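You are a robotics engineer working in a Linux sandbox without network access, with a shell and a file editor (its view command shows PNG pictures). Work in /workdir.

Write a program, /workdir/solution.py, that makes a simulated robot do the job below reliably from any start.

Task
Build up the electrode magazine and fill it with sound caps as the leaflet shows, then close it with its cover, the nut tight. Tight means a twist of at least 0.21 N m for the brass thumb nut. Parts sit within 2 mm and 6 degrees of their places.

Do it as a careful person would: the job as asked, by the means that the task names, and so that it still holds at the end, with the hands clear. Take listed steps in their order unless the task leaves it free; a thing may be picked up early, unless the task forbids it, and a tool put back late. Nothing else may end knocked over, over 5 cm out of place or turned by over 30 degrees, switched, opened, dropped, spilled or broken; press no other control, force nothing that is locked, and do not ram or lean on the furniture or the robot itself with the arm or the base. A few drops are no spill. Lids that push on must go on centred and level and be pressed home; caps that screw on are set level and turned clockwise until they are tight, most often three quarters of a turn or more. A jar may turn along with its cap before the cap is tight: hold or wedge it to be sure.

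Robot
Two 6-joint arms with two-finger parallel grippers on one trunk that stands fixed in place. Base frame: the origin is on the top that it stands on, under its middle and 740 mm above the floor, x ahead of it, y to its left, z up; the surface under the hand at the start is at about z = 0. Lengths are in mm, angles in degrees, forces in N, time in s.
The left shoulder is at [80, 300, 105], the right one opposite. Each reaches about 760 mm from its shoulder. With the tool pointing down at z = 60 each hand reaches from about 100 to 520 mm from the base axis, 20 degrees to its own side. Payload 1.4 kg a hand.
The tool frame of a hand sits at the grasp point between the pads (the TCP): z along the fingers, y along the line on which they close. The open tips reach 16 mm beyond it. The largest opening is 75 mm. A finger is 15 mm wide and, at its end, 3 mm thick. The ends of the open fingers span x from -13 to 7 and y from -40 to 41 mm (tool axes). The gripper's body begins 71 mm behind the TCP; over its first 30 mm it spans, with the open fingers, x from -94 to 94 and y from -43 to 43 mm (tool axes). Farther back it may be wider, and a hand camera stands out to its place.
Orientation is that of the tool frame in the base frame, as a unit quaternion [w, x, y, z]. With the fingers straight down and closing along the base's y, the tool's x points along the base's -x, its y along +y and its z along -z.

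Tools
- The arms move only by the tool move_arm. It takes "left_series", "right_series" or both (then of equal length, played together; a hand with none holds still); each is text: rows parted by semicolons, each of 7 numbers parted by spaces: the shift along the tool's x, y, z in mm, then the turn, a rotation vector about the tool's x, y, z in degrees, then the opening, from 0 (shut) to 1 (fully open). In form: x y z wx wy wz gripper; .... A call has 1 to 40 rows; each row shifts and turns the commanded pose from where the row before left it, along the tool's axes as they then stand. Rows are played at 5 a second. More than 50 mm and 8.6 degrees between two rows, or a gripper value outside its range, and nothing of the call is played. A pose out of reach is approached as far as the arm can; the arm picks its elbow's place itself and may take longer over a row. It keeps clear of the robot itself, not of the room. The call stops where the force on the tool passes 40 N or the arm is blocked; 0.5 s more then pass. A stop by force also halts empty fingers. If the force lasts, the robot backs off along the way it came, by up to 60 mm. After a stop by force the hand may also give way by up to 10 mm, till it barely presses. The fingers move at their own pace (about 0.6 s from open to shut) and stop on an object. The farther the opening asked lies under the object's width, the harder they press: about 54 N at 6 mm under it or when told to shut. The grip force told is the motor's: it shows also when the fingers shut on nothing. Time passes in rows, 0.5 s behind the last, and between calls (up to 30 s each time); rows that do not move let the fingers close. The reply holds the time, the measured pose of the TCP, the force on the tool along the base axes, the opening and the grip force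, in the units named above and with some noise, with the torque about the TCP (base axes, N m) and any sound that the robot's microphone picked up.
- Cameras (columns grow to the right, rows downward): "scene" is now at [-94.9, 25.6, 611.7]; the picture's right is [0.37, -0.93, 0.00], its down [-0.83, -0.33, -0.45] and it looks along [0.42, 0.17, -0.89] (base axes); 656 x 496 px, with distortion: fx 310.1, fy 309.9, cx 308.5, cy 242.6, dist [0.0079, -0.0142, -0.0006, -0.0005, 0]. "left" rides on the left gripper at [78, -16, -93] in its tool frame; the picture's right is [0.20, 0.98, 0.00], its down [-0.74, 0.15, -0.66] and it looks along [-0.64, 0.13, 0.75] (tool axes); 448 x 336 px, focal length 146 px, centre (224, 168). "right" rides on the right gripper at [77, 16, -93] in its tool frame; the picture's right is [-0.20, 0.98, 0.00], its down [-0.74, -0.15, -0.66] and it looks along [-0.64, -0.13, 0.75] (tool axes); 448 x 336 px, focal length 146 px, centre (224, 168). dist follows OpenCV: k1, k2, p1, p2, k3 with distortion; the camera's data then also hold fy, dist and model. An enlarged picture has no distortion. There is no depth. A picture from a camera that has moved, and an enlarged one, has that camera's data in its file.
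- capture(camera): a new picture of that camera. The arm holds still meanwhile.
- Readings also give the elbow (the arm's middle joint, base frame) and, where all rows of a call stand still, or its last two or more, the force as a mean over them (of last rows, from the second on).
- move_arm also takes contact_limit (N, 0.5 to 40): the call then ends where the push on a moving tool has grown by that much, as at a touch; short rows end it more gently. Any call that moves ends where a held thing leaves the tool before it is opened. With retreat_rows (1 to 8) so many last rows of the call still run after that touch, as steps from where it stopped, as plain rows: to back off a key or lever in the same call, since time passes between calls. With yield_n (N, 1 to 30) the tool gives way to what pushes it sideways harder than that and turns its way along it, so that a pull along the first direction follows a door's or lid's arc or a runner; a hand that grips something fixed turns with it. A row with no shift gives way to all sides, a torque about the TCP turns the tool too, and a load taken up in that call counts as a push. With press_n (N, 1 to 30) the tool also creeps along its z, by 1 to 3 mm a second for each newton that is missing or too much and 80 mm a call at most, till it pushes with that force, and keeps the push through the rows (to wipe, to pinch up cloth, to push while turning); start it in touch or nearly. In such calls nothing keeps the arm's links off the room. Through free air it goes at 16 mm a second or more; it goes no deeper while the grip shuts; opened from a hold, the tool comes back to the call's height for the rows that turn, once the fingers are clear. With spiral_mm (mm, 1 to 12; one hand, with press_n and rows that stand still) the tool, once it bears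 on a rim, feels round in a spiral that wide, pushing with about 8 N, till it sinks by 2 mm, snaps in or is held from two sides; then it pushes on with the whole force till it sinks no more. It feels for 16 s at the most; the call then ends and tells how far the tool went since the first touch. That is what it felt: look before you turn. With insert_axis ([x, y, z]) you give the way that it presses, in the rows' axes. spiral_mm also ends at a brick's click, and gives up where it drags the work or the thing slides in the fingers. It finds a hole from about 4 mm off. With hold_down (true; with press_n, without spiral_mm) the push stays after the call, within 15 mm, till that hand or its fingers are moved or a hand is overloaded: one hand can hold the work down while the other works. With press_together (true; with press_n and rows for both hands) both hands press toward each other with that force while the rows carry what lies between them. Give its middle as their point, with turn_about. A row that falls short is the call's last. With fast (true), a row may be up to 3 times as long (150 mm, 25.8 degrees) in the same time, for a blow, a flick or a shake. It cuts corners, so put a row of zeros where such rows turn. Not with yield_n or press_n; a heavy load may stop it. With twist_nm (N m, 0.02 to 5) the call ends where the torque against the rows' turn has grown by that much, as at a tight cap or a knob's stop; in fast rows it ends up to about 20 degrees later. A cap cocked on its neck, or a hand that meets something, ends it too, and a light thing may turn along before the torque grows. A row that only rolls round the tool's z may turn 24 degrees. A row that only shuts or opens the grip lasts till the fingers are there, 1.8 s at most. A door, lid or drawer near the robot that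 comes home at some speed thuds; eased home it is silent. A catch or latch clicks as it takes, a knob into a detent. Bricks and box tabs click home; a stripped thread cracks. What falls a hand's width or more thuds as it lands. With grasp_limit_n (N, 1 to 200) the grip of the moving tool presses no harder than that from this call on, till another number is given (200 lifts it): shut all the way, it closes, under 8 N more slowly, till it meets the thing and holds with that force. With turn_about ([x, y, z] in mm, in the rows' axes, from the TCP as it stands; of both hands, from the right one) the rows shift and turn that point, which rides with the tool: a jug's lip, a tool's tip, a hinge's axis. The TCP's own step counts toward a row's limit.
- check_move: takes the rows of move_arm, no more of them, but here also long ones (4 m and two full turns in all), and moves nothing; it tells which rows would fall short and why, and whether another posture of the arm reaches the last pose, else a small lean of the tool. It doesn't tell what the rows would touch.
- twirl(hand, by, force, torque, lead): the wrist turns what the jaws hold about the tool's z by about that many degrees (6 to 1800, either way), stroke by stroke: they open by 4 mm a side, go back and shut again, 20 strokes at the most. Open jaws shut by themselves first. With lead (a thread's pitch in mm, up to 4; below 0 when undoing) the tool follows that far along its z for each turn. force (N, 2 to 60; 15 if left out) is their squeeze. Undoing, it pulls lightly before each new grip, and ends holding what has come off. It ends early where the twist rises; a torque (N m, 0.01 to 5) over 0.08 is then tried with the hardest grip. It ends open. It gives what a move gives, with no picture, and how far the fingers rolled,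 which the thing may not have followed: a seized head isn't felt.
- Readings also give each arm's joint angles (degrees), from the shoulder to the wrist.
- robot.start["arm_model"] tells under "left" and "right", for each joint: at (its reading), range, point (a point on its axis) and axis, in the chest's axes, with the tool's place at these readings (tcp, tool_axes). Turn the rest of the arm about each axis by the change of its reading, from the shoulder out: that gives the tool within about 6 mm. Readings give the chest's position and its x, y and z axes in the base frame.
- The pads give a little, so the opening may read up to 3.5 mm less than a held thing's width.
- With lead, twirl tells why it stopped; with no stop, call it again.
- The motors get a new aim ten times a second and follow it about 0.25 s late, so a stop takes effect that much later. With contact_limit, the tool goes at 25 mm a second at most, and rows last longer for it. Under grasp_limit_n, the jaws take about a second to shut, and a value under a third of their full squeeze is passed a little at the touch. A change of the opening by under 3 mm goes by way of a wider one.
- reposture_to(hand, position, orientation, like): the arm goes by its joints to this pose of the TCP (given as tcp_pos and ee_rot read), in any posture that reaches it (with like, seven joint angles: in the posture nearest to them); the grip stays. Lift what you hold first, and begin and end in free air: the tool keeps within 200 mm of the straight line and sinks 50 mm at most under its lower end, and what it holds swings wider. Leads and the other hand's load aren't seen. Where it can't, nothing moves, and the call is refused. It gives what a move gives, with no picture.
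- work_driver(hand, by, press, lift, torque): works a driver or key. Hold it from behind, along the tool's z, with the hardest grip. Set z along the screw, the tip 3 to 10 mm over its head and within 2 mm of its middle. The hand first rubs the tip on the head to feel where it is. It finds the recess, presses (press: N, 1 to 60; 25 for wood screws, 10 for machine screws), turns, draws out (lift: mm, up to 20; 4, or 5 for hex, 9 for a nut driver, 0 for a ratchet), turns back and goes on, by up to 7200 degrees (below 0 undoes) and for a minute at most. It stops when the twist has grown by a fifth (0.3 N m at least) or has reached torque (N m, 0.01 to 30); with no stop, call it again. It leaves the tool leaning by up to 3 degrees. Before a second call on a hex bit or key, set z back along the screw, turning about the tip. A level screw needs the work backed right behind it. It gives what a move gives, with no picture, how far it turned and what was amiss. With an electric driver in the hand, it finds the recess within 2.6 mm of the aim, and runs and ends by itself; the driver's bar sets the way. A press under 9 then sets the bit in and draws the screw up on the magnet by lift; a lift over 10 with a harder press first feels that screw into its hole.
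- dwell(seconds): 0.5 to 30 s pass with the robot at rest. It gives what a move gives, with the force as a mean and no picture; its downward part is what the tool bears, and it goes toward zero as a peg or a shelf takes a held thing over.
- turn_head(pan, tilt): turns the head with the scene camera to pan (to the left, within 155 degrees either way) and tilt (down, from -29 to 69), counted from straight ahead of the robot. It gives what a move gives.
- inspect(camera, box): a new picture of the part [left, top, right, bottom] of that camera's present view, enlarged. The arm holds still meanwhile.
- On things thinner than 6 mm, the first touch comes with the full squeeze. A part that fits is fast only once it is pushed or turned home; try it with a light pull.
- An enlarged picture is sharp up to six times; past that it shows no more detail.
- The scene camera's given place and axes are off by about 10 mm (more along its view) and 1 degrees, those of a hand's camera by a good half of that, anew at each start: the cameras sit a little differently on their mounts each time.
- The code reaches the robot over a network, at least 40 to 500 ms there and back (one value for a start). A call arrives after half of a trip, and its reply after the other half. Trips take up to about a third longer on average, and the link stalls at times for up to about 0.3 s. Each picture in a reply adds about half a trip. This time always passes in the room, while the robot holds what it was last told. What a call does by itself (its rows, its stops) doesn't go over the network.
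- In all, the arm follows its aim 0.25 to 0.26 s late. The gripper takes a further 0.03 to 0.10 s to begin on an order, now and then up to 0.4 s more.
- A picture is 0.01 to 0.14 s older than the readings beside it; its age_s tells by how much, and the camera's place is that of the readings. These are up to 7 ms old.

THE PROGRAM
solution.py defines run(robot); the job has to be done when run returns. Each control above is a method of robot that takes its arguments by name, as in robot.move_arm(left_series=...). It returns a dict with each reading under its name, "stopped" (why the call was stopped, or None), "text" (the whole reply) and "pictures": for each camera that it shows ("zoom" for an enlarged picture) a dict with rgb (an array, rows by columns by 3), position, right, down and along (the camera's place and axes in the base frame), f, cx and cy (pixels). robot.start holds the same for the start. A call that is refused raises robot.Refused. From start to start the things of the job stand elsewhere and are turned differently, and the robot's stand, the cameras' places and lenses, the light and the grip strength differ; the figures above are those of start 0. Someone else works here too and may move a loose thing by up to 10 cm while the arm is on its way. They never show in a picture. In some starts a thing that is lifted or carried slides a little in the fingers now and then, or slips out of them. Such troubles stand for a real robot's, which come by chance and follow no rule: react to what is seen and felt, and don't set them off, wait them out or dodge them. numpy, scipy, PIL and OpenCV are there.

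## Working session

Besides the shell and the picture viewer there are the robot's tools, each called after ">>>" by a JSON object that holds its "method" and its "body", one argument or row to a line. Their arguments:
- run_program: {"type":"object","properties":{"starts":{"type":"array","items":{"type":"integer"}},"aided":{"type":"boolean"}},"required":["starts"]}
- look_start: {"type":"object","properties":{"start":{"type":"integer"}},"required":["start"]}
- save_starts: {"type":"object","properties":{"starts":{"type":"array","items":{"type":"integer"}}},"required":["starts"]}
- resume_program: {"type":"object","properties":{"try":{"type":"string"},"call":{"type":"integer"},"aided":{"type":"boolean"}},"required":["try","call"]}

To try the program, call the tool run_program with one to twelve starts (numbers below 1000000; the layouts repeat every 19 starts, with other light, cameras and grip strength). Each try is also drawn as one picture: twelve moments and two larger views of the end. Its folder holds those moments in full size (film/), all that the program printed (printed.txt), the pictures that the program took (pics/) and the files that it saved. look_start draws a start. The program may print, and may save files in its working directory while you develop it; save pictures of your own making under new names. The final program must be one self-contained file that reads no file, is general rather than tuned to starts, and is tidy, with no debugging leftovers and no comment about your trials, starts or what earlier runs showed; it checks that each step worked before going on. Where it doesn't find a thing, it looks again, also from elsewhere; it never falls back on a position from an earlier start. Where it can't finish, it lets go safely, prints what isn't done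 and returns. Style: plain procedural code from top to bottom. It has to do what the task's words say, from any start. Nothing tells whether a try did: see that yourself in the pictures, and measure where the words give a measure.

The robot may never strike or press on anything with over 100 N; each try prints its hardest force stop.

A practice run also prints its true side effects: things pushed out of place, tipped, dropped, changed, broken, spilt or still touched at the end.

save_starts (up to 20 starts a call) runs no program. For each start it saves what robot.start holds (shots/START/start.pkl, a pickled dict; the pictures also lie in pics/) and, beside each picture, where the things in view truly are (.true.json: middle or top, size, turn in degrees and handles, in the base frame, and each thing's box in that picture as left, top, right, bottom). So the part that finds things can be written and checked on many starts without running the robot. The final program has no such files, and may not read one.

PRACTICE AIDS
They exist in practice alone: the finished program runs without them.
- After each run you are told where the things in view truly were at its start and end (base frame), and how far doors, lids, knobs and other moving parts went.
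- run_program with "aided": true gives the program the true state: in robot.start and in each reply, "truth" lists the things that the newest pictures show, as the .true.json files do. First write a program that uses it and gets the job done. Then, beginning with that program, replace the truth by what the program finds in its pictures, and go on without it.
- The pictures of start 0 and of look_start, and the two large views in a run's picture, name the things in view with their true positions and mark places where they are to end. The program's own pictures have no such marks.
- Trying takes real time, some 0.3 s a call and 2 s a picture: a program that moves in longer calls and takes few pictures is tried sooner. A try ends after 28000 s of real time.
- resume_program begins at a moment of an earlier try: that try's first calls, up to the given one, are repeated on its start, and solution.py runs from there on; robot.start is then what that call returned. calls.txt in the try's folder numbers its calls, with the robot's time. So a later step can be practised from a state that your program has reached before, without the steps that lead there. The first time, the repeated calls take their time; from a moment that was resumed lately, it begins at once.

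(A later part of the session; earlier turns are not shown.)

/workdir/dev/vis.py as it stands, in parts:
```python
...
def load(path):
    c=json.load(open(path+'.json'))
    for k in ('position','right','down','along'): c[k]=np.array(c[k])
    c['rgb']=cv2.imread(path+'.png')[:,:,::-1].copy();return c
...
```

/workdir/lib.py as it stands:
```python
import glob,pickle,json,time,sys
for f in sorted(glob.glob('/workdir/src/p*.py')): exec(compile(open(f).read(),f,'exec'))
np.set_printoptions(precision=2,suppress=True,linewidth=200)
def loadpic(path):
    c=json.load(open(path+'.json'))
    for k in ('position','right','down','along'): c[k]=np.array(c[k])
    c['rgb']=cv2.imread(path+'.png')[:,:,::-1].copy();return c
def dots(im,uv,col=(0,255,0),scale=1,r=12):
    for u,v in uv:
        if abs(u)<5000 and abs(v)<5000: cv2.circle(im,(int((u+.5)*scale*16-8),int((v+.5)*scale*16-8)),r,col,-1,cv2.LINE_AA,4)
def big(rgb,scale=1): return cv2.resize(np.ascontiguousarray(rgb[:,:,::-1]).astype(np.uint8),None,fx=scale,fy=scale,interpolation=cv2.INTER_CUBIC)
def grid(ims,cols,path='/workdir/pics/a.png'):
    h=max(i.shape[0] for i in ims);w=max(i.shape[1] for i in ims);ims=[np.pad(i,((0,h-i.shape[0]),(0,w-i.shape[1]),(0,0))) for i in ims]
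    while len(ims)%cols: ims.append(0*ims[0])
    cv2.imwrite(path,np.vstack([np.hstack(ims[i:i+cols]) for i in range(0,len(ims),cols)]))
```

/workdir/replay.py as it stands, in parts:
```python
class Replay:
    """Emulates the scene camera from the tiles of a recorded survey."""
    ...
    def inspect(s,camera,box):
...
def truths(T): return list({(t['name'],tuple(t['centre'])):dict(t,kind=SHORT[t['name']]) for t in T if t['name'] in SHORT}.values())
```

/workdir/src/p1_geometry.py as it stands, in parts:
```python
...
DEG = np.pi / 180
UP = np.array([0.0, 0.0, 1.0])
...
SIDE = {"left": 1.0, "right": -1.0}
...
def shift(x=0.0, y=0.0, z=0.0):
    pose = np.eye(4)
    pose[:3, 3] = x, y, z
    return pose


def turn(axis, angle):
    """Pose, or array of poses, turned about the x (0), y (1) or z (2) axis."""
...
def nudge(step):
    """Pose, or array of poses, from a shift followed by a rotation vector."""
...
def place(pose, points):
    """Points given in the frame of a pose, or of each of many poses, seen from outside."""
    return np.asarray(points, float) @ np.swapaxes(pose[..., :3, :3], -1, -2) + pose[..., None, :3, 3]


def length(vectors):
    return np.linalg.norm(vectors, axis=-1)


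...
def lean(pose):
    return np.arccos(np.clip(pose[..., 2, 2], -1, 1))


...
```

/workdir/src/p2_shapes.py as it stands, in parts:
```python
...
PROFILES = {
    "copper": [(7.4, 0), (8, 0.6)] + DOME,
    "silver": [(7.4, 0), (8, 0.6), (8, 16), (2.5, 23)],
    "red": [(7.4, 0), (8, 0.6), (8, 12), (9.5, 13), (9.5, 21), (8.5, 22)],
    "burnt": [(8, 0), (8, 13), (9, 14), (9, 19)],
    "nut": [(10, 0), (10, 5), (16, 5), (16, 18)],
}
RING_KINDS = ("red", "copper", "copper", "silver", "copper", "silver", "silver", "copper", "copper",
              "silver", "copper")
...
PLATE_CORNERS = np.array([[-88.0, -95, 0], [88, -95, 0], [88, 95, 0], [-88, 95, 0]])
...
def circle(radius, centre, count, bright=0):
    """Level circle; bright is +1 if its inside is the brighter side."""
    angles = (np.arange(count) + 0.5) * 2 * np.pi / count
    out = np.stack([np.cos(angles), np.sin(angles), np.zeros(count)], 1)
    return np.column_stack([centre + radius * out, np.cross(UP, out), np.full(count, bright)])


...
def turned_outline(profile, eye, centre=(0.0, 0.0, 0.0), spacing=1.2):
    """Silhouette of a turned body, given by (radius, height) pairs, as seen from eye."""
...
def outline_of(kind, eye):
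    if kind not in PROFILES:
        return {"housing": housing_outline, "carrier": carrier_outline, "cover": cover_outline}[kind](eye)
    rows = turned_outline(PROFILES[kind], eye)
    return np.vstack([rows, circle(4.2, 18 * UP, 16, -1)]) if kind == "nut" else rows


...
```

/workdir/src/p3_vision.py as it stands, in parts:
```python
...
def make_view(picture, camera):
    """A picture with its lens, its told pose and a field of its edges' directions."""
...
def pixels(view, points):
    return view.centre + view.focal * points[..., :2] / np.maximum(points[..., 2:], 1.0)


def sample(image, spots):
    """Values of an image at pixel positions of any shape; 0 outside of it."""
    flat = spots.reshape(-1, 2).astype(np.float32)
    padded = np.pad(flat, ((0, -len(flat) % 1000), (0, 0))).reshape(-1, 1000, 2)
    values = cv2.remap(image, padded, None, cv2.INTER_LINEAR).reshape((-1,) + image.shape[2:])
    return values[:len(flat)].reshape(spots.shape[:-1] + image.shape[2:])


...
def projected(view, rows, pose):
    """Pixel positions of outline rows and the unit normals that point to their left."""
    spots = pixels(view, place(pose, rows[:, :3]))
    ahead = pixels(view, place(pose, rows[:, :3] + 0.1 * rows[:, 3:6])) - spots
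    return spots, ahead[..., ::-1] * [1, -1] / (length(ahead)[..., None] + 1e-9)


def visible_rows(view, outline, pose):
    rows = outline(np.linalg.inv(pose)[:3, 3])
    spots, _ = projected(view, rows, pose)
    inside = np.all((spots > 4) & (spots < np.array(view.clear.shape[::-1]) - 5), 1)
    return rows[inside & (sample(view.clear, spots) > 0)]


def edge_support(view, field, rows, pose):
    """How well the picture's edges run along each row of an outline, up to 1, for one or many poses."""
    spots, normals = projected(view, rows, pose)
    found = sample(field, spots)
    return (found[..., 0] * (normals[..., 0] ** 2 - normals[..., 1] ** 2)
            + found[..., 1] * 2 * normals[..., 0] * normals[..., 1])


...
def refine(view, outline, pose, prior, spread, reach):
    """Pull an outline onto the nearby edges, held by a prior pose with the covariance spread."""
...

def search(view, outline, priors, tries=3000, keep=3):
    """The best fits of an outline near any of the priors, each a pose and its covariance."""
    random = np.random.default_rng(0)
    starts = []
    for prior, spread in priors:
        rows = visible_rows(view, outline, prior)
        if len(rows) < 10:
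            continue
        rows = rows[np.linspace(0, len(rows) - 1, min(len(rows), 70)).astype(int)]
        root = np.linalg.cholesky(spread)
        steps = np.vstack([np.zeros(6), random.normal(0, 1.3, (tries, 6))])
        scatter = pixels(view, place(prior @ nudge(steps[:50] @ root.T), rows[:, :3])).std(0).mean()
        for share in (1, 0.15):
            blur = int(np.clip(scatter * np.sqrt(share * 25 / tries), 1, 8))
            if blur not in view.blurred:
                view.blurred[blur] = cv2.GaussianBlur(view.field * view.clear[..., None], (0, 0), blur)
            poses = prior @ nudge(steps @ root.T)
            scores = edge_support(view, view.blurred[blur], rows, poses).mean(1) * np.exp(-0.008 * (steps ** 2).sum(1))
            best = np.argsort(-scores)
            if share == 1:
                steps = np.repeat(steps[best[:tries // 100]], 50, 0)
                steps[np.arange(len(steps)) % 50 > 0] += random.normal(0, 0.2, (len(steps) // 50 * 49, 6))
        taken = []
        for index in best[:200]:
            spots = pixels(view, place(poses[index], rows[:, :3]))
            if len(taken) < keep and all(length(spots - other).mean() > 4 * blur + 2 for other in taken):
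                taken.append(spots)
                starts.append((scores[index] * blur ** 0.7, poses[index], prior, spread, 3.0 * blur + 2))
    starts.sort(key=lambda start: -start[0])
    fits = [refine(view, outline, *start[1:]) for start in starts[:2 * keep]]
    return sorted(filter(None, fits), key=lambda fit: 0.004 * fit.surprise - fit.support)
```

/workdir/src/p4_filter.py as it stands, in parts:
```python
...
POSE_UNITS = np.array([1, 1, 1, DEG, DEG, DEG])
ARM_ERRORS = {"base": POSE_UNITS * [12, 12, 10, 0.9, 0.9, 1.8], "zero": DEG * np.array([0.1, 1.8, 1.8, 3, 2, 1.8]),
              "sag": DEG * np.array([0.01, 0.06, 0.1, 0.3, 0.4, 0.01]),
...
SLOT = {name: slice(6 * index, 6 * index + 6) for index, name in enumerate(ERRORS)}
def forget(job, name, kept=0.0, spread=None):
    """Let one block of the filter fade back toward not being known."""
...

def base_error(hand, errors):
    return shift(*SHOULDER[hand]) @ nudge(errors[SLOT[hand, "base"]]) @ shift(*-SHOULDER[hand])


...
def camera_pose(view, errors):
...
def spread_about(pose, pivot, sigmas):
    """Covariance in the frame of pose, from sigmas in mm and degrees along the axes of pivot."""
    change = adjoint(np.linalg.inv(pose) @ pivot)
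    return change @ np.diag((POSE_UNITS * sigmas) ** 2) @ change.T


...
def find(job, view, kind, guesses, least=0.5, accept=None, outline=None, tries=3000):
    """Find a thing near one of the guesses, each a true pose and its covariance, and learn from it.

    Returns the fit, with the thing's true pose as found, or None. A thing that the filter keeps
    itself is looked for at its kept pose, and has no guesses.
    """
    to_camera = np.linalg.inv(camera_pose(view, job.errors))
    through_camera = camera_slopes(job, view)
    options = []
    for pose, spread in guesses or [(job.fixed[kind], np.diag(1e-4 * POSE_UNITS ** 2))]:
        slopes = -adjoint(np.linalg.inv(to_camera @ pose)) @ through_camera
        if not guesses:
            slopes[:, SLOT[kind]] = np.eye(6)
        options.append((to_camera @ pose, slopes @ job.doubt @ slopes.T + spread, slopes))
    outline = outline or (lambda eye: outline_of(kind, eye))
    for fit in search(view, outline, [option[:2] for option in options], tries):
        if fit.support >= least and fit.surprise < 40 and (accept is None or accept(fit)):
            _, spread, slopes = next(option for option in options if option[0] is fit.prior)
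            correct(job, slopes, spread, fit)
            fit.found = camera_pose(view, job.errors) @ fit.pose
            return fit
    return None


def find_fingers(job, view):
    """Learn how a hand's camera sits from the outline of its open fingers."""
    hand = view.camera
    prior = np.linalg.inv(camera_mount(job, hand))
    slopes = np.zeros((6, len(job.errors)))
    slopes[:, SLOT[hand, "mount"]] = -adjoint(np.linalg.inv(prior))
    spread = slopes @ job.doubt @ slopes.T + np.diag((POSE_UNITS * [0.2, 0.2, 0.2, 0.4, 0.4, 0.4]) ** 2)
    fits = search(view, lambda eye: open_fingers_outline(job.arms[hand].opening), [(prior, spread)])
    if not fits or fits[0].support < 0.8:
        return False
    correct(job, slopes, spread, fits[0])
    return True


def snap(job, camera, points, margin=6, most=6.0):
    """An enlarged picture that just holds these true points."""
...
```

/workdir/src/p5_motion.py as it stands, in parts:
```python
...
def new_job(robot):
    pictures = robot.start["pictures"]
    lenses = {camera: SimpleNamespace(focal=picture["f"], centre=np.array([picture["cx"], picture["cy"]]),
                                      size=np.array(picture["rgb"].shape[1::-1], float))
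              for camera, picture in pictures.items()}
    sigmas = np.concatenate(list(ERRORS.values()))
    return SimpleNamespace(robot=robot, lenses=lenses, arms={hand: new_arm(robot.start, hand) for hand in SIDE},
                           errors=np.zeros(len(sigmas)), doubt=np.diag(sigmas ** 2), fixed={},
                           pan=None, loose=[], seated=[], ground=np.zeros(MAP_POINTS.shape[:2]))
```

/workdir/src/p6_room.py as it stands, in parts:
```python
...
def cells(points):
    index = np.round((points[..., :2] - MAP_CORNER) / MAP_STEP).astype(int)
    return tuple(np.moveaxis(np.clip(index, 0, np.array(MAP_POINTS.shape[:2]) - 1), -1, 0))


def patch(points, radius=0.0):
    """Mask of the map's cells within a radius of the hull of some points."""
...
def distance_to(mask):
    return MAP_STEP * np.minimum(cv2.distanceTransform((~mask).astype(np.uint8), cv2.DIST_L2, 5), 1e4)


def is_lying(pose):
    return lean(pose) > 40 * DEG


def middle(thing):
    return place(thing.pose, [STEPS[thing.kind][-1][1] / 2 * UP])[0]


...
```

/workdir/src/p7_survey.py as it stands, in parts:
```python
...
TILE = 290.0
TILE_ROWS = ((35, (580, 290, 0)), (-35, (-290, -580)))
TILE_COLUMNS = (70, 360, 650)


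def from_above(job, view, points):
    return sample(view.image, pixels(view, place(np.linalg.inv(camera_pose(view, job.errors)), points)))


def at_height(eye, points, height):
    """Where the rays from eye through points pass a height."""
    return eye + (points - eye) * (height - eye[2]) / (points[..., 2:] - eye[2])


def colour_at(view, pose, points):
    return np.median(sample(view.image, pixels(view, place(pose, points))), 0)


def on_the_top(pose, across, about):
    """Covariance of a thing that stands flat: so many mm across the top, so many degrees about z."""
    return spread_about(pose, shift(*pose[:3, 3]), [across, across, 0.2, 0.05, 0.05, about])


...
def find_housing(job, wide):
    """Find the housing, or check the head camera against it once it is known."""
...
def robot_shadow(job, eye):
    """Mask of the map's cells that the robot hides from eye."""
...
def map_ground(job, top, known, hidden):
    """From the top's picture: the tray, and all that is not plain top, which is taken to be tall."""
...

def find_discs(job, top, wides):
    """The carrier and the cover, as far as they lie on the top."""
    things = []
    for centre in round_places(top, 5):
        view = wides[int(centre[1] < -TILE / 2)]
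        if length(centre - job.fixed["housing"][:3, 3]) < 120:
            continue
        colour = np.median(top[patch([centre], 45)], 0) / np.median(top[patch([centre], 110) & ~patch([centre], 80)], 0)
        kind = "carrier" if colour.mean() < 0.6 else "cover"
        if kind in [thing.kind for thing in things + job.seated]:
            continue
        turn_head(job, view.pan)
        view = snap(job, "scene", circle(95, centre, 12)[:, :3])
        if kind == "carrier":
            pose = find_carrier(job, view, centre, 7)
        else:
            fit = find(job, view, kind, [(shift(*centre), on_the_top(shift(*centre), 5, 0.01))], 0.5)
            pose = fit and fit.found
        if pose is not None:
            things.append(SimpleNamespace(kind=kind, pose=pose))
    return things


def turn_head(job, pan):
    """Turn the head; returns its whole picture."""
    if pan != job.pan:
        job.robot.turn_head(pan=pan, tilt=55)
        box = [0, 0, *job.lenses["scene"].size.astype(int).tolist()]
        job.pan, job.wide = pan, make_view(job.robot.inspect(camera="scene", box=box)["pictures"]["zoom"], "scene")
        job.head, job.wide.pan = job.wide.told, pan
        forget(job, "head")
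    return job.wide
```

View /workdir/pics/a.png

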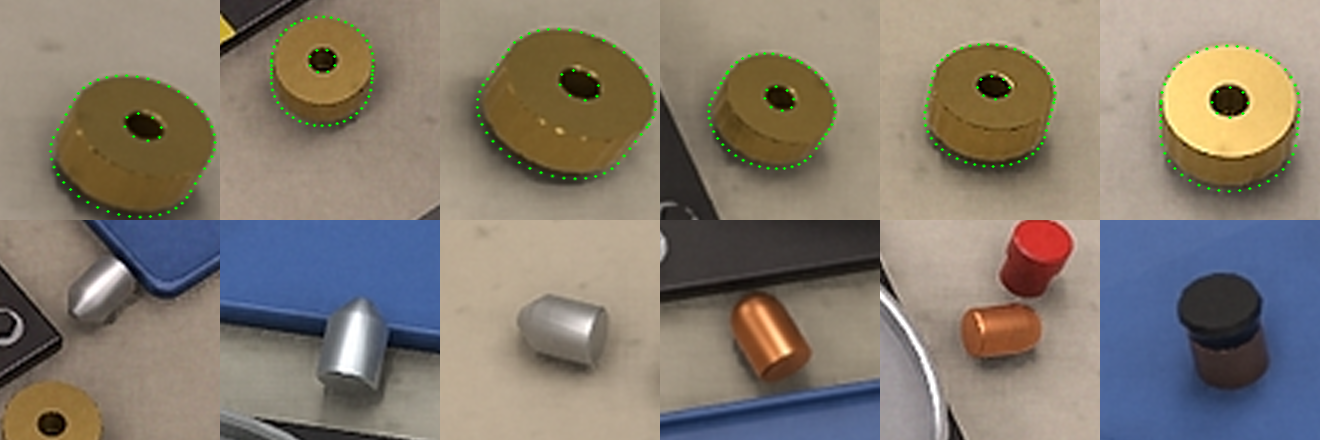

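```bash
cd /workdir; sed -i 's/"nut": \[(10, 0), (10, 5), (16, 5), (16, 18)\]/"nut": [(9, 0), (9, 6), (15.9, 6), (15.9, 18)]/; s/"burnt": \[(8, 0), (8, 13), (9, 14), (9, 19)\]/"burnt": [(8, 0), (8, 14), (9, 15), (9, 19)]/' src/p2_shapes.py
python3 - <<'E'
p='/workdir/src/p7_survey.py';s=open(p).read()
a=s.index('def turn_head(job')
th=s[a:];s=s[:a]
s=s.replace('def from_above(',th+'\n\ndef from_above(')
s=s.replace('''TILE_COLUMNS = (70, 360, 650)
''','''TILE_COLUMNS = (70, 360, 650)
HUES = {"red": (3.2, 1.15), "copper": (1.72, 1.75), "nut": (1.26, 1.95), "silver": (1.03, 1.0)}
''')
s+='''def resting_poses(job, kind, eye, point):
    """The ways in which a small part seen at a point may rest, with covariances: upright first."""
    floor = job.floor[cells(point)]
    upright = shift(*at_height(eye, point, floor + 11) - 11 * UP)
    guesses = [(upright, on_the_top(upright, 3, 0.01))]
    for yaw in DEG * np.arange(0, 360 * (kind in RING_KINDS), 30):
        centre = shift(*at_height(eye, point, floor + 8.5)) @ turn(2, yaw)
        pose = centre @ turn(1, np.pi / 2) @ shift(z=-11)
        guesses.append((pose, spread_about(pose, centre, [3, 3, 1, 0.01, 7, 10])))
    return guesses


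def kind_by_colour(job, view, pose):
    """What the colour tells of a small part that has this pose before the camera."""
    inside = np.vstack([circle(4.5, height * UP, 8)[:, :3] for height in (5, 8, 11, 14, 17)])
    colour = colour_at(view, pose, inside) + 4
    if colour.max() < 0.42 * job.top_colour.max():
        return "burnt"
    return min(HUES, key=lambda kind: length(np.log(colour[:2] / colour[1:] / HUES[kind])))


def likely_spots(job, view, centre):
    """Rows of a score and a point near centre where the edges look like a small part's outline."""
    camera = camera_pose(view, job.errors)
    to_camera = np.linalg.inv(camera)
    box = pixels(view, place(to_camera, circle(125, centre + 11 * UP, 16)[:, :3]))
    low, high = np.maximum(box.min(0), 0).astype(int), np.maximum(box.max(0), 0).astype(int)
    field = view.field[low[1]:high[1], low[0]:high[0]]
    if field.size < 2000:
        return np.zeros((0, 4))
    field, scores = cv2.GaussianBlur(field, (0, 0), 0.7), []
    for kind, count in (("copper", 7), ("silver", 1), ("nut", 1)):
        for pose, _ in resting_poses(job, kind, camera[:3, 3], centre + 11 * UP)[:count]:
            rows = outline_of(kind, place(np.linalg.inv(pose), [camera[:3, 3]])[0])
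            spots, normals = projected(view, rows, to_camera @ pose)
            spots = np.round(spots - pixels(view, place(to_camera, [centre + 11 * UP]))).astype(int)
            half = np.abs(spots).max()
            kernel = np.zeros((2 * half + 1, 2 * half + 1, 2), np.float32)
            np.add.at(kernel, tuple(half + spots.T[::-1]), doubled(normals) / len(rows))
            scores.append(sum(cv2.filter2D(field[..., k], -1, kernel[..., k], borderType=0) for k in (0, 1)))
    scores = np.max(scores, 0)
    down, across = np.nonzero((scores == ndimage.maximum_filter(scores, 15)) & (scores > 0.3))
    rays = np.column_stack([(np.column_stack([across, down]) + low - view.centre) / view.focal, np.ones(len(down))])
    points = at_height(camera[:3, 3], place(camera, rays), 11)
    return np.column_stack([scores[down, across], points])[np.abs(points - centre)[:, :2].max(1) < TILE / 4 + 4]


def find_small_parts(job, tiles, allowed):
    spots = [(*spot, view) for centre, view in tiles for corner in circle(TILE / 8 ** 0.5, centre, 4)[:, :3]
             if allowed[patch([corner], TILE / 3)].any() for spot in likely_spots(job, view, corner)]
    things = []
    for _, *point, view in sorted(spots, key=lambda spot: -spot[0]):
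        point, camera = np.array(point), camera_pose(view, job.errors)
        if not allowed[cells(point)] or any(length((point - middle(thing))[:2]) < STEPS[thing.kind][0][0] + 6
                                            for thing in things):
            continue
        kind = kind_by_colour(job, view, np.linalg.inv(camera) @ shift(*point - 11 * UP))
        forget(job, "view")
        fit = find(job, view, kind, resting_poses(job, kind, camera[:3, 3], point), 0.42,
                   lambda fit: kind_by_colour(job, view, fit.pose) == kind, tries=300)
        if fit:
            things.append(SimpleNamespace(kind=kind, pose=fit.found, support=fit.support))
    return things


def survey(job):
    """Map the work top and find the loose parts. Returns False if the housing is not found."""
    first, wides, tiles = not job.fixed, [], []
    for pan, rows in TILE_ROWS:
        wides.append(turn_head(job, pan))
        find_housing(job, job.wide)
        tiles += [(centre, snap(job, "scene", circle(TILE * 0.83, centre, 4)[:, :3], margin=0))
                  for centre in np.array([(x, y, 0.0) for y in rows for x in TILE_COLUMNS])]
    if not job.fixed:
        return False
    if first:
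        anchor(job, "housing")
    forget(job, "head")
    top = np.zeros(MAP_POINTS.shape, np.float32)
    nearest = np.argmin([length(MAP_POINTS - centre) for centre, _ in tiles], 0)
    for index, (_, view) in enumerate(tiles):
        top[nearest == index] = from_above(job, view, MAP_POINTS[nearest == index])
    job.loose = find_discs(job, top, wides)
    known = patch(place(job.fixed["housing"], PLATE_CORNERS), 2)
    for thing in job.loose:
        known |= patch([thing.pose[:3, 3]], 76)
    hidden = np.where(MAP_POINTS[..., 1] > -TILE / 2, *[robot_shadow(job, wide.told[:3, 3]) for wide in wides])
    map_ground(job, top, known, hidden)
    job.loose += find_small_parts(job, tiles, (distance_to(job.plain | (job.floor > 0)) < 28) & ~known)
    for thing in job.loose:
        job.ground[patch([middle(thing)], 30) & (job.ground == TALL) & (thing.support > 0.6)] = 0
    return True
'''
s=s.replace("things.append(SimpleNamespace(kind=kind, pose=pose))","things.append(SimpleNamespace(kind=kind, pose=pose, support=1.0))")
open(p,'w').write(s)
p='/workdir/src/p3_vision.py';s=open(p).read()
s=s.replace('''    found = sample(field, spots)
    return (found[..., 0] * (normals[..., 0] ** 2 - normals[..., 1] ** 2)
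            + found[..., 1] * 2 * normals[..., 0] * normals[..., 1])
''','''    return (sample(field, spots) * doubled(normals)).sum(-1)
''').replace('''def edge_support(''','''def doubled(normals):
    """Unit vectors with their angles doubled, which makes opposite directions alike."""
    return np.stack([normals[..., 0] ** 2 - normals[..., 1] ** 2, 2 * normals[..., 0] * normals[..., 1]], -1)


def edge_support(''')
open(p,'w').write(s)
p='/workdir/src/p4_filter.py';s=open(p).read()
s=s.replace('''def base_error(''','''def anchor(job, name):
    """Take a fixed thing's present pose as exact, so that all else is learnt relative to it."""
    slot = SLOT[name]
    job.doubt -= job.doubt[:, slot] @ np.linalg.solve(job.doubt[slot, slot] + 1e-10 * np.eye(6), job.doubt[slot])


def base_error(''').replace("[12, 12, 10, 0.9, 0.9, 1.8]","[15, 15, 10, 0.9, 0.9, 2]")
open(p,'w').write(s)
E
cat > t22.py <<'E'
exec(open('/workdir/lib.py').read());exec(open('replay.py').read())
from scipy.optimize import linear_sum_assignment
D={}
for s in map(int,sys.argv[1:]):
    L=pickle.load(open(f'runs/014_start{s}/log.pkl','rb'));R=Replay(L);job=new_job(R)
    for h in SIDE: job.arms[h].q=DEG*np.array([135*SIDE[h],18,72,78,0,0])
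    t0=time.time();survey(job);T=[t for t in truths(L['truth']) if t['centre'][1]<650]
    X=np.array([t['centre'][:2] for t in T],float);P=np.array([middle(t)[:2] for t in job.loose]);Y=X
    for it in range(3):
        d=length(Y[:,None]-P)+100*np.array([[t['kind']!=u.kind for u in job.loose] for t in T]);i,j=linear_sum_assignment(np.minimum(d,60));m=d[i,j]<35;i,j=i[m],j[m]
        a,b=X[i].mean(0),P[j].mean(0);w=np.angle(((P[j]-b)@[1,1j]*np.conj((X[i]-a)@[1,1j])).sum());Y=(X-a)@turn(2,w)[:2,:2].T+b
    print(s,f'{time.time()-t0:.0f}s maxerr',length(Y[i]-P[j]).max().round(1),'minsup',np.sort([job.loose[k].support for k in j])[:3],'missed',[(t['kind'],t['centre']) for k,t in enumerate(T) if k not in i],
      'extra',[(u.kind,P[k].round().tolist(),round(float(u.support),2)) for k,u in enumerate(job.loose) if k not in j],
      'lying',[(T[a]['kind'],T[a]['tilt'],round(lean(job.loose[b].pose)/DEG)) for a,b in zip(i,j) if T[a]['tilt'] or is_lying(job.loose[b].pose)])
    job.robot=job.wide=None;pickle.dump(job,open(f'/tmp/job{s}.pkl','wb'))
E
(python3 t22.py 0 1 2 4 6 > /tmp/a.txt 2>&1 &  python3 t22.py 7 8 9 10 12 > /tmp/b.txt 2>&1; wait; cat /tmp/a.txt /tmp/b.txt)
```

```text
0 12s maxerr 4.9 minsup [0.43 0.61 0.61] missed [] extra [('silver', [210.0, -509.0], 0.49), ('burnt', [248.0, -48.0], 0.54), ('burnt', [144.0, -80.0], 0.53), ('silver', [609.0, -478.0], 0.43)] lying [('silver', 0, 81), ('silver', 0, 85), ('copper', 0, 92)]
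1 11s maxerr 3.5 minsup [0.52 0.55 0.59] missed [('silver', [184.0, -303.0, 8.0])] extra [('burnt', [311.0, -338.0], 0.57)] lying [('red', 0, 101), ('copper', 0, 85), ('silver', 0, 84), ('copper', 0, 76), ('silver', 0, 82), ('copper', 0, 86), ('copper', 0, 91), ('copper', 0, 90)]
2 10s maxerr 2.6 minsup [0.58 0.63 0.63] missed [] extra [('burnt', [343.0, -410.0], 0.55), ('burnt', [293.0, -505.0], 0.51), ('silver', [715.0, -67.0], 0.45), ('silver', [564.0, -81.0], 0.43)] lying [('red', 0, 112), ('silver', 0, 75), ('silver', 0, 91)]
4 10s maxerr 3.1 minsup [0.61 0.68 0.69] missed [] extra [('burnt', [563.0, -356.0], 0.53), ('burnt', [530.0, -254.0], 0.52), ('silver', [420.0, 645.0], 0.44)] lying [('red', 0, 84), ('copper', 0, 81), ('silver', 0, 76)]
6 11s maxerr 3.0 minsup [0.53 0.57 0.59] missed [] extra [('burnt', [569.0, -339.0], 0.54), ('burnt', [534.0, -238.0], 0.52), ('copper', [649.0, -146.0], 0.8), ('silver', [407.0, 661.0], 0.42)] lying [('silver', 0, 91), ('silver', 0, 83), ('silver', 0, 72)]
7 11s maxerr 4.0 minsup [0.58 0.64 0.66] missed [('silver', [457.0, -266.0, 12.0])] extra [('burnt', [564.0, -361.0], 0.55), ('burnt', [532.0, -259.0], 0.53), ('silver', [36.0, 26.0], 0.46), ('silver', [582.0, 125.0], 0.42)] lying [('copper', 0, 93)]
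8 10s maxerr 5.1 minsup [0.47 0.65 0.66] missed [] extra [('burnt', [320.0, -511.0], 0.54), ('burnt', [362.0, -413.0], 0.56), ('silver', [40.0, 28.0], 0.43), ('silver', [794.0, -138.0], 0.43)] lying [('red', 0, 98), ('silver', 0, 85), ('copper', 0, 81), ('silver', 0, 85), ('silver', 0, 75), ('silver', 90, 86)]
9 11s maxerr 3.4 minsup [0.44 0.53 0.54] missed [('red', [136.0, 178.0, 11.0])] extra [('silver', [179.0, -35.0], 0.6), ('burnt', [279.0, -0.0], 0.58), ('copper', [135.0, 180.0], 0.64), ('silver', [263.0, -454.0], 0.47), ('silver', [33.0, 28.0], 0.48), ('silver', [563.0, -45.0], 0.42)] lying [('copper', 0, 82), ('silver', 0, 75), ('copper', 90, 93)]
10 10s maxerr 3.1 minsup [0.54 0.6  0.63] missed [('silver', [192.0, 42.0, 16.0])] extra [('burnt', [285.0, -0.0], 0.57), ('burnt', [183.0, -34.0], 0.57), ('silver', [674.0, -295.0], 0.45), ('silver', [41.0, 28.0], 0.45)] lying [('silver', 0, 73), ('copper', 0, 78), ('copper', 0, 86)]
12 10s maxerr 3.4 minsup [0.54 0.56 0.58] missed [('silver', [-19.0, -78.0, 12.0]), ('silver', [252.0, -53.0, 16.0])] extra [('burnt', [199.0, -32.0], 0.57), ('burnt', [300.0, 4.0], 0.6), ('silver', [268.0, -447.0], 0.47), ('silver', [33.0, 29.0], 0.47)] lying [('red', 0, 98), ('copper', 90, 92), ('silver', 0, 89), ('silver', 0, 79)]
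```

```bash
cd /workdir; python3 - <<'E'
p='/workdir/src/p2_shapes.py';s=open(p).read()
s=s.replace('''    rows = turned_outline(PROFILES[kind], eye)
    return np.vstack([rows, circle(4.2, 18 * UP, 16, -1)]) if kind == "nut" else rows
''','''    rows = [turned_outline(PROFILES[kind], eye)]
    if eye[2] < -0.2 * length(eye):
        base = circle(7.7, 0, 40)
        rows.append(base[base[:, :2] @ eye[:2] > 0.3 * 7.7 * length(eye[:2])])
    if kind == "nut":
        rows.append(circle(4.2, 18 * UP, 16, -1))
    return np.vstack(rows)
''')
open(p,'w').write(s)
E
cat > t23.py <<'E'
exec(open('/workdir/lib.py').read());exec(open('replay.py').read())
out=[]
for s in (0,1,2,4,6,7,8,9,10,12):
    L=pickle.load(open(f'runs/014_start{s}/log.pkl','rb'));job=pickle.load(open(f'/tmp/job{s}.pkl','rb'));T=[t for t in truths(L['truth']) if t['centre'][1]<650]
    X=np.array([t['centre'][:2] for t in T],float);P=np.array([middle(t)[:2] for t in job.loose]);Y=X
    for it in range(3):
        d=length(Y[:,None]-P);j=d.argmin(1);i=np.nonzero(d.min(1)<(30 if it==0 else 7))[0];j=j[i]
        a,b=X[i].mean(0),P[j].mean(0);w=np.angle(((P[j]-b)@[1,1j]*np.conj((X[i]-a)@[1,1j])).sum());Y=(X-a)@turn(2,w)[:2,:2].T+b
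    items=[(t['kind'],t['tilt'],np.r_[y,t['centre'][2]]) for t,y in zip(T,Y) if t['kind'] not in('cover','carrier')]
    items+=[('burnt',0,middle(u)) for u in job.loose if job.floor[cells(middle(u))]>0 and length(Y-middle(u)[:2]).min()>20]
    for kind,tilt,c in items:
        k=np.argmin([length(np.array(xy)-c[:2]) for xy,_ in L['tiles']]);out.append((s,kind,tilt,c,k))
pickle.dump(out,open('items.pkl','wb'))
E
python3 t23.py
cat > t24.py <<'E'
exec(open('/workdir/lib.py').read());exec(open('replay.py').read())
import itertools
I=pickle.load(open('items.pkl','rb'));R=[]
for s,g in itertools.groupby(I,lambda x:x[0]):
    L=pickle.load(open(f'runs/014_start{s}/log.pkl','rb'));job=pickle.load(open(f'/tmp/job{s}.pkl','rb'));V={}
    for _,kind,tilt,c,k in g:
        if k not in V: V[k]=make_view(L['tiles'][k][1],'scene')
        v=V[k];cam=camera_pose(v,job.errors);to=np.linalg.inv(cam);G=[(to@p,sp) for p,sp in resting_poses(job,kind,cam[:3,3],c)]
        o=lambda e:outline_of(kind,e);u=search(v,o,G[:1],300)[0];l=max(search(v,o,G[1:],300) or [u],key=lambda f:(f.support-.3)*f.count)
        f=l if tilt else u;inside=np.vstack([circle(4.5,h*UP,8)[:,:3] for h in (5,8,11,14,17)]);col=colour_at(v,f.pose,inside)+4
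        px=sample(v.image,pixels(v,place(f.pose,inside)))
        R.append((s,kind,tilt,job.floor[cells(c)]>0,u.support,l.support,(l.support-.3)*l.count/((u.support-.3)*u.count),col[0]/col[1],col[1]/col[2],col.max()/job.top_colour.max(),col[1]/job.top_colour[1],length((cam@f.pose@[0,0,11,1])[:2]-c[:2])))
pickle.dump(R,open('/tmp/R.pkl','wb'))
for kind in ('copper','silver','red','nut','burnt'):
  for tray in (0,1):
    A=np.array([r[4:] for r in R if r[1]==kind and not r[2] and r[3]==tray])
    if len(A): print(kind,tray,len(A),'min',A.min(0),'max',A.max(0),'l-u',np.sort(A[:,1]-A[:,0])[-4:],np.sort(A[:,2])[-4:])
for r in R:
    if r[2]: print(r[:4],np.array(r[4:]))
E
python3 t24.py
```

```text
copper 0 49 min [0.69 0.47 0.34 1.69 1.67 0.81 0.49 0.07] max [0.86 0.84 1.04 1.87 1.92 0.96 0.6  3.08] l-u [-0.01 -0.01 -0.01 -0.  ] [1.   1.   1.01 1.04]
copper 1 9 min [0.74 0.66 0.83 1.53 1.21 0.52 0.36 0.4 ] max [0.86 0.79 1.   1.73 1.57 0.84 0.55 1.93] l-u [-0.08 -0.02 -0.01 -0.01] [0.88 0.97 0.99 1.  ]
silver 0 28 min [  0.3    0.32 -16.44   1.01   1.01   0.59   0.62   0.26] max [0.74 0.73 1.78 1.09 1.12 0.77 0.78 3.35] l-u [0.07 0.08 0.08 0.12] [1.36 1.5  1.68 1.78]
silver 1 9 min [0.39 0.3  0.02 0.91 0.77 0.62 0.58 0.73] max [0.68 0.63 1.12 1.02 0.89 0.71 0.67 2.7 ] l-u [-0.02  0.    0.03  0.05] [0.94 1.09 1.12 1.12]
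red 0 9 min [0.63 0.44 0.45 1.84 1.05 0.72 0.25 0.12] max [0.74 0.68 1.16 3.51 1.22 1.32 0.78 3.05] l-u [-0.04 -0.03 -0.02  0.02] [1.   1.02 1.04 1.16]
red 1 1 min [0.75 0.64 0.88 3.81 0.79 0.62 0.18 0.65] max [0.75 0.64 0.88 3.81 0.79 0.62 0.18 0.65] l-u [-0.1] [0.88]
nut 0 10 min [0.54 0.54 1.   1.18 1.67 0.65 0.57 0.45] max [0.69 0.69 1.   1.27 1.97 1.36 1.24 2.73] l-u [0. 0. 0. 0.] [1. 1. 1. 1.]
burnt 1 20 min [0.51 0.51 1.   1.01 0.97 0.27 0.28 0.12] max [0.6  0.6  1.   1.16 1.04 0.42 0.44 2.47] l-u [0. 0. 0. 0.] [1. 1. 1. 1.]
(1, 'silver', 90, np.False_) [0.23 0.29 0.19 1.05 1.01 0.96 1.03 2.41]
(7, 'silver', 66, np.False_) [ 0.26  0.31 -0.29  0.96  0.97  0.95  0.96  2.08]
(8, 'silver', 90, np.False_) [ 0.25  0.54 -5.79  1.05  1.05  0.86  0.9   1.11]
(9, 'copper', 90, np.False_) [ 0.19  0.47 -2.01  1.61  1.63  1.07  0.72  1.08]
(12, 'copper', 90, np.False_) [ 0.26  0.69 -9.9   1.76  1.61  0.88  0.54  0.53]
```

```bash
cd /workdir; cat > t25.py <<'E'
exec(open('/workdir/lib.py').read());exec(open('replay.py').read())
I=pickle.load(open('items.pkl','rb'));R=pickle.load(open('/tmp/R.pkl','rb'));ims=[];ims2=[]
for k in sorted([k for k,r in enumerate(R) if r[1]=='silver'],key=lambda k:max(R[k][4:6]))[:8]:
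    s,kind,tilt,c,t=I[k];L=pickle.load(open(f'runs/014_start{s}/log.pkl','rb'));job=pickle.load(open(f'/tmp/job{s}.pkl','rb'));p=L['tiles'][t][1]
    v=make_view(p,'scene');cam=camera_pose(v,job.errors);to=np.linalg.inv(cam);G=[(to@p,sp) for p,sp in resting_poses(job,kind,cam[:3,3],c)]
    o=lambda e:outline_of(kind,e);f=search(v,o,G[1:] if tilt else G[:1],300)[0];print(s,tilt,round(f.support,2),end='; ')
    u=pixels(v,place(to,[c])[0]).astype(int);im=big(p['rgb'],3);cut=lambda im:im[max(0,3*u[1]-80):3*u[1]+80,max(0,3*u[0]-85):3*u[0]+85].copy();ims.append(cut(im))
    im=big(np.dstack([length(v.field)*255]*3),3);dots(im,projected(v,visible_rows(v,o,f.pose),f.pose)[0][::2],(0,0,255),scale=3,r=18);ims2.append(cut(im))
grid(ims+ims2,8)
E
python3 t25.py
```

```text
1 90 0.26; 7 66 0.27; 12 0 0.3; 12 0 0.39; 10 0 0.4; 9 0 0.44; 0 0 0.44; 12 0 0.51; 
```

View /workdir/pics/a.png

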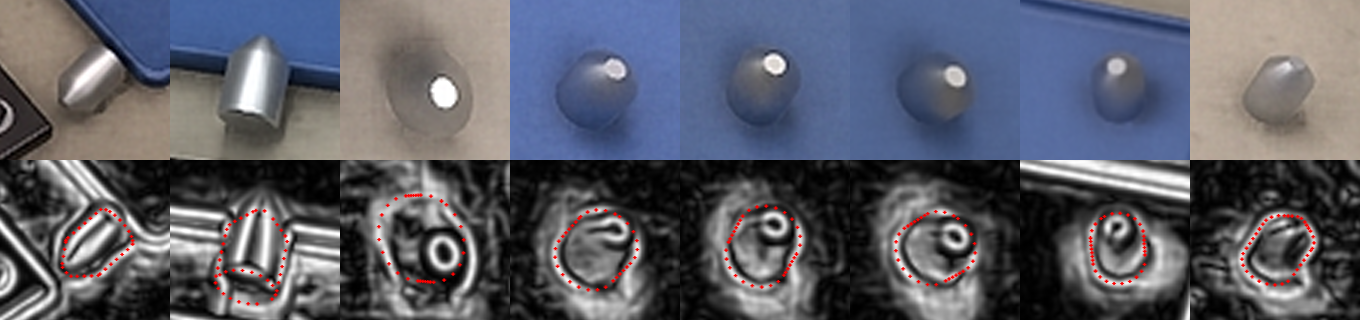

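```bash
cd /workdir; python3 - <<'E'
p='/workdir/src/p2_shapes.py';s=open(p).read()
s=s.replace('''    if kind == "nut":
        rows.append(circle(4.2, 18 * UP, 16, -1))
''','''    if kind == "nut":
        rows.append(circle(4.2, 18 * UP, 16, -1))
    if kind == "silver" and eye[2] > 0.7 * length(eye):
        rows.append(circle(2.5, 23 * UP, 16))
''')
open(p,'w').write(s)
p='/workdir/src/p7_survey.py';s=open(p).read()
a=s.index('def turn_head(job');b=s.index('def from_above(')
s=s[:a]+'''def face(job, point):
    """Turn the head to the side of a point; returns a whole picture that it took from there."""
    pan = TILE_ROWS[int(point[1] < -TILE / 2)][0]
    if pan != job.pan:
        job.robot.turn_head(pan=pan, tilt=55)
        forget(job, "head")
    if pan not in job.wides:
        box = [0, 0, *job.lenses["scene"].size.astype(int).tolist()]
        job.wides[pan] = make_view(job.robot.inspect(camera="scene", box=box)["pictures"]["zoom"], "scene")
    job.pan, job.head = pan, job.wides[pan].told
    return job.wides[pan]


'''+s[b:]
s=s.replace('''        view = wides[int(centre[1] < -TILE / 2)]
''','').replace("turn_head(job, view.pan)","face(job, centre)").replace("def find_discs(job, top, wides)","def find_discs(job, top)").replace("find_discs(job, top, wides)","find_discs(job, top)")
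s=s.replace('''    first, wides, tiles = not job.fixed, [], []
    for pan, rows in TILE_ROWS:
        wides.append(turn_head(job, pan))
        find_housing(job, job.wide)
''','''    first, job.wides, tiles = not job.fixed, {}, []
    for _, rows in TILE_ROWS:
        find_housing(job, face(job, (0, rows[0])))
''').replace("for wide in wides])","for wide in job.wides.values()])")
s=s.replace('''    hidden = np.where(MAP_POINTS[..., 1] > -TILE / 2, *[robot_shadow(job, wide.told[:3, 3]) for wide in job.wides.values()])
''','''    shadows = [robot_shadow(job, wide.told[:3, 3]) for wide in job.wides.values()]
    hidden = np.where(MAP_POINTS[..., 1] > -TILE / 2, *shadows)
''')
a=s.index('def kind_by_colour');b=s.index('def likely_spots')
s=s[:a]+'''def kind_by_colour(job, view, pose):
    """What the colour tells of a small part that has this pose before the camera."""
    inside = np.vstack([circle(4.5, height * UP, 8)[:, :3] for height in (5, 8, 11, 14, 17)])
    colours = sample(view.image, pixels(view, place(pose, inside))) + 4
    colour = np.median(colours[np.argsort(colours[:, 2] / colours[:, 0])[:28]], 0)
    kind = min(HUES, key=lambda kind: length(np.log(colour[:2] / colour[1:] / HUES[kind])))
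    dark = np.median(colours[:, 1]) < (0.5 if view.camera == "scene" else 0.3) * job.top_colour[1]
    return "burnt" if dark and colour[0] < 1.35 * colour[1] else kind


def find_resting(job, view, kind, eye, point, least, doubt=3.0):
    """Fit a small part that was seen from eye at a point. It is upright unless lying fits far better."""
    guesses = resting_poses(job, kind, eye, point, doubt)
    guesses = [guesses[0] + (0.1,)] + [guess + (0.0,) for guess in guesses[1:]]
    return find(job, view, kind, guesses, least, lambda fit: kind_by_colour(job, view, fit.pose) == kind,
                tries=int(100 * doubt))


'''+s[b:]
s=s.replace("def resting_poses(job, kind, eye, point):","def resting_poses(job, kind, eye, point, doubt=3.0):").replace("on_the_top(upright, 3, 0.01)","on_the_top(upright, doubt, 0.01)").replace("[3, 3, 1, 0.01, 7, 10]","[doubt, doubt, 1, 0.01, 7, 10]")
a=s.index('def find_small_parts');b=s.index('def survey')
s=s[:a]+'''def wanted(job, kind):
    """How many parts of a kind are still to be put in."""
    return (*RING_KINDS, "carrier", "cover", "nut").count(kind) - [thing.kind for thing in job.seated].count(kind)


def find_small_parts(job, tiles, allowed):
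    def taken(point):
        return any(length((point - middle(thing))[:2]) < STEPS[thing.kind][0][0] + 5 for thing in things)

    spots = [(*spot, view) for centre, view in tiles for corner in circle(TILE / 8 ** 0.5, centre, 4)[:, :3]
             if allowed[patch([corner], TILE / 3)].any() for spot in likely_spots(job, view, corner)]
    things, closer_looks = [], 0
    for score, *point, view in sorted(spots, key=lambda spot: -spot[0]):
        point, camera = np.array(point), camera_pose(view, job.errors)
        kind = kind_by_colour(job, view, np.linalg.inv(camera) @ shift(*point - 11 * UP))
        missing = sum(thing.kind == kind and thing.support > 0.5 for thing in things) < wanted(job, kind)
        if not allowed[cells(point)] or taken(point) or (score < 0.4 and not missing):
            continue
        forget(job, "view")
        fit = find_resting(job, view, kind, camera[:3, 3], point, 0.2)
        if fit and fit.support < 0.55 and missing and closer_looks < 25:
            closer_looks += 1
            face(job, point)
            fit = find_resting(job, snap(job, "scene", [point]), kind, camera[:3, 3], point, 0.2)
        thing = fit and SimpleNamespace(kind=kind, pose=fit.found, support=fit.support)
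        if thing and not taken(middle(thing)):
            things.append(thing)
    things.sort(key=lambda thing: -thing.support)
    return [thing for index, thing in enumerate(things) if thing.support > 0.45
            or sum(other.kind == thing.kind for other in things[:index]) < wanted(job, thing.kind)]


'''+s[b:]
s=s.replace("(scores > 0.3))","(scores > 0.25))").replace("(job.floor > 0)) < 28) & ~known)","(job.floor > 0)) < 28) & ~known\n                                  & (distance_to(~hidden) < 8))")
open(p,'w').write(s)
p='/workdir/src/p5_motion.py';s=open(p).read()
s=s.replace("pan=None, loose","pan=None, wides={}, loose");open(p,'w').write(s)
p='/workdir/src/p3_vision.py';s=open(p).read()
a=s.index('def search(')
s=s[:a]+'''def search(view, outline, priors, tries=3000, keep=3):
    """The best fits of an outline near any of the priors: each a pose, its covariance and a bonus."""
    random = np.random.default_rng(0)
    starts = []
    for prior, spread, bonus in priors:
        rows = visible_rows(view, outline, prior)
        if len(rows) < 10:
            continue
        rows = rows[np.linspace(0, len(rows) - 1, min(len(rows), 70)).astype(int)]
        root = np.linalg.cholesky(spread)
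        steps = np.vstack([np.zeros(6), random.normal(0, 1.3, (tries, 6))])
        scatter = pixels(view, place(prior @ nudge(steps[:50] @ root.T), rows[:, :3])).std(0).mean()
        for share in (1, 0.15):
            blur = int(np.clip(scatter * np.sqrt(share * 25 / tries), 1, 8))
            if blur not in view.blurred:
                view.blurred[blur] = cv2.GaussianBlur(view.field * view.clear[..., None], (0, 0), blur)
            poses = prior @ nudge(steps @ root.T)
            scores = edge_support(view, view.blurred[blur], rows, poses).mean(1) * np.exp(-0.008 * (steps ** 2).sum(1))
            best = np.argsort(-scores)
            if share == 1:
                steps = np.repeat(steps[best[:tries // 100]], 50, 0)
                steps[np.arange(len(steps)) % 50 > 0] += random.normal(0, 0.2, (len(steps) // 50 * 49, 6))
        taken = []
        for index in best[:200]:
            spots = pixels(view, place(poses[index], rows[:, :3]))
            if len(taken) < keep and all(length(spots - other).mean() > 4 * blur + 2 for other in taken):
                taken.append(spots)
                starts.append((scores[index] * blur ** 0.7 + bonus, bonus, poses[index], prior, spread, 3.0 * blur + 2))
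    fits = []
    for _, bonus, *start in sorted(starts, key=lambda start: -start[0])[:2 * keep]:
        fit = refine(view, outline, *start)
        if fit:
            fit.worth = fit.support + bonus - 0.004 * fit.surprise
            fits.append(fit)
    return sorted(fits, key=lambda fit: -fit.worth)
'''
open(p,'w').write(s)
p='/workdir/src/p4_filter.py';s=open(p).read()
s=s.replace("for pose, spread in guesses or [","for pose, spread, *bonus in guesses or [").replace("slopes @ job.doubt @ slopes.T + spread, slopes))","slopes @ job.doubt @ slopes.T + spread, sum(bonus), slopes))").replace("[option[:2] for option in options]","[option[:3] for option in options]").replace("_, spread, slopes = next(","_, spread, _, slopes = next(").replace("[(prior, spread)])","[(prior, spread, 0)])").replace("fits[0].support < 0.8","fits[0].support < 0.6")
open(p,'w').write(s)
E
sed -i 's/job.robot=job.wide=None/job.robot=job.wides=None/; s/enumerate(job.loose) if k not in j\]/enumerate(job.loose) if k not in j and u.kind!="burnt"],sum(u.kind=="burnt" for u in job.loose)/' t22.py
(python3 t22.py 0 1 2 4 6 > /tmp/a.txt 2>&1 &  python3 t22.py 7 8 9 10 12 > /tmp/b.txt 2>&1; wait; cat /tmp/a.txt /tmp/b.txt)
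```

```text
0 9s maxerr 3.0 minsup [0.61 0.62 0.62] missed [] extra [] 2 lying []
1 8s maxerr 2.3 minsup [0.5  0.55 0.58] missed [] extra [] 2 lying [('silver', 90, 89)]
2 15s maxerr 2.0 minsup [0.47 0.61 0.64] missed [] extra [] 2 lying []
4 8s maxerr 1.7 minsup [0.61 0.66 0.68] missed [] extra [] 2 lying []
6 17s maxerr 2.3 minsup [0.5  0.57 0.59] missed [] extra [] 2 lying [('silver', 0, 91)]
7 17s maxerr 3.7 minsup [0.58 0.63 0.65] missed [('silver', [457.0, -266.0, 12.0])] extra [('silver', [496.0, 567.0], 0.4)] 2 lying []
8 8s maxerr 4.0 minsup [0.53 0.55 0.57] missed [] extra [] 2 lying [('silver', 90, 77)]
9 9s maxerr 2.9 minsup [0.49 0.54 0.57] missed [('red', [136.0, 178.0, 11.0])] extra [('copper', [135.0, 180.0], 0.64)] 2 lying [('copper', 90, 89)]
10 16s maxerr 3.7 minsup [0.46 0.5  0.62] missed [] extra [] 2 lying []
12 17s maxerr 3.3 minsup [0.47 0.51 0.55] missed [('silver', [-19.0, -78.0, 12.0])] extra [('silver', [753.0, -297.0], 0.4)] 2 lying [('copper', 90, 88)]
```

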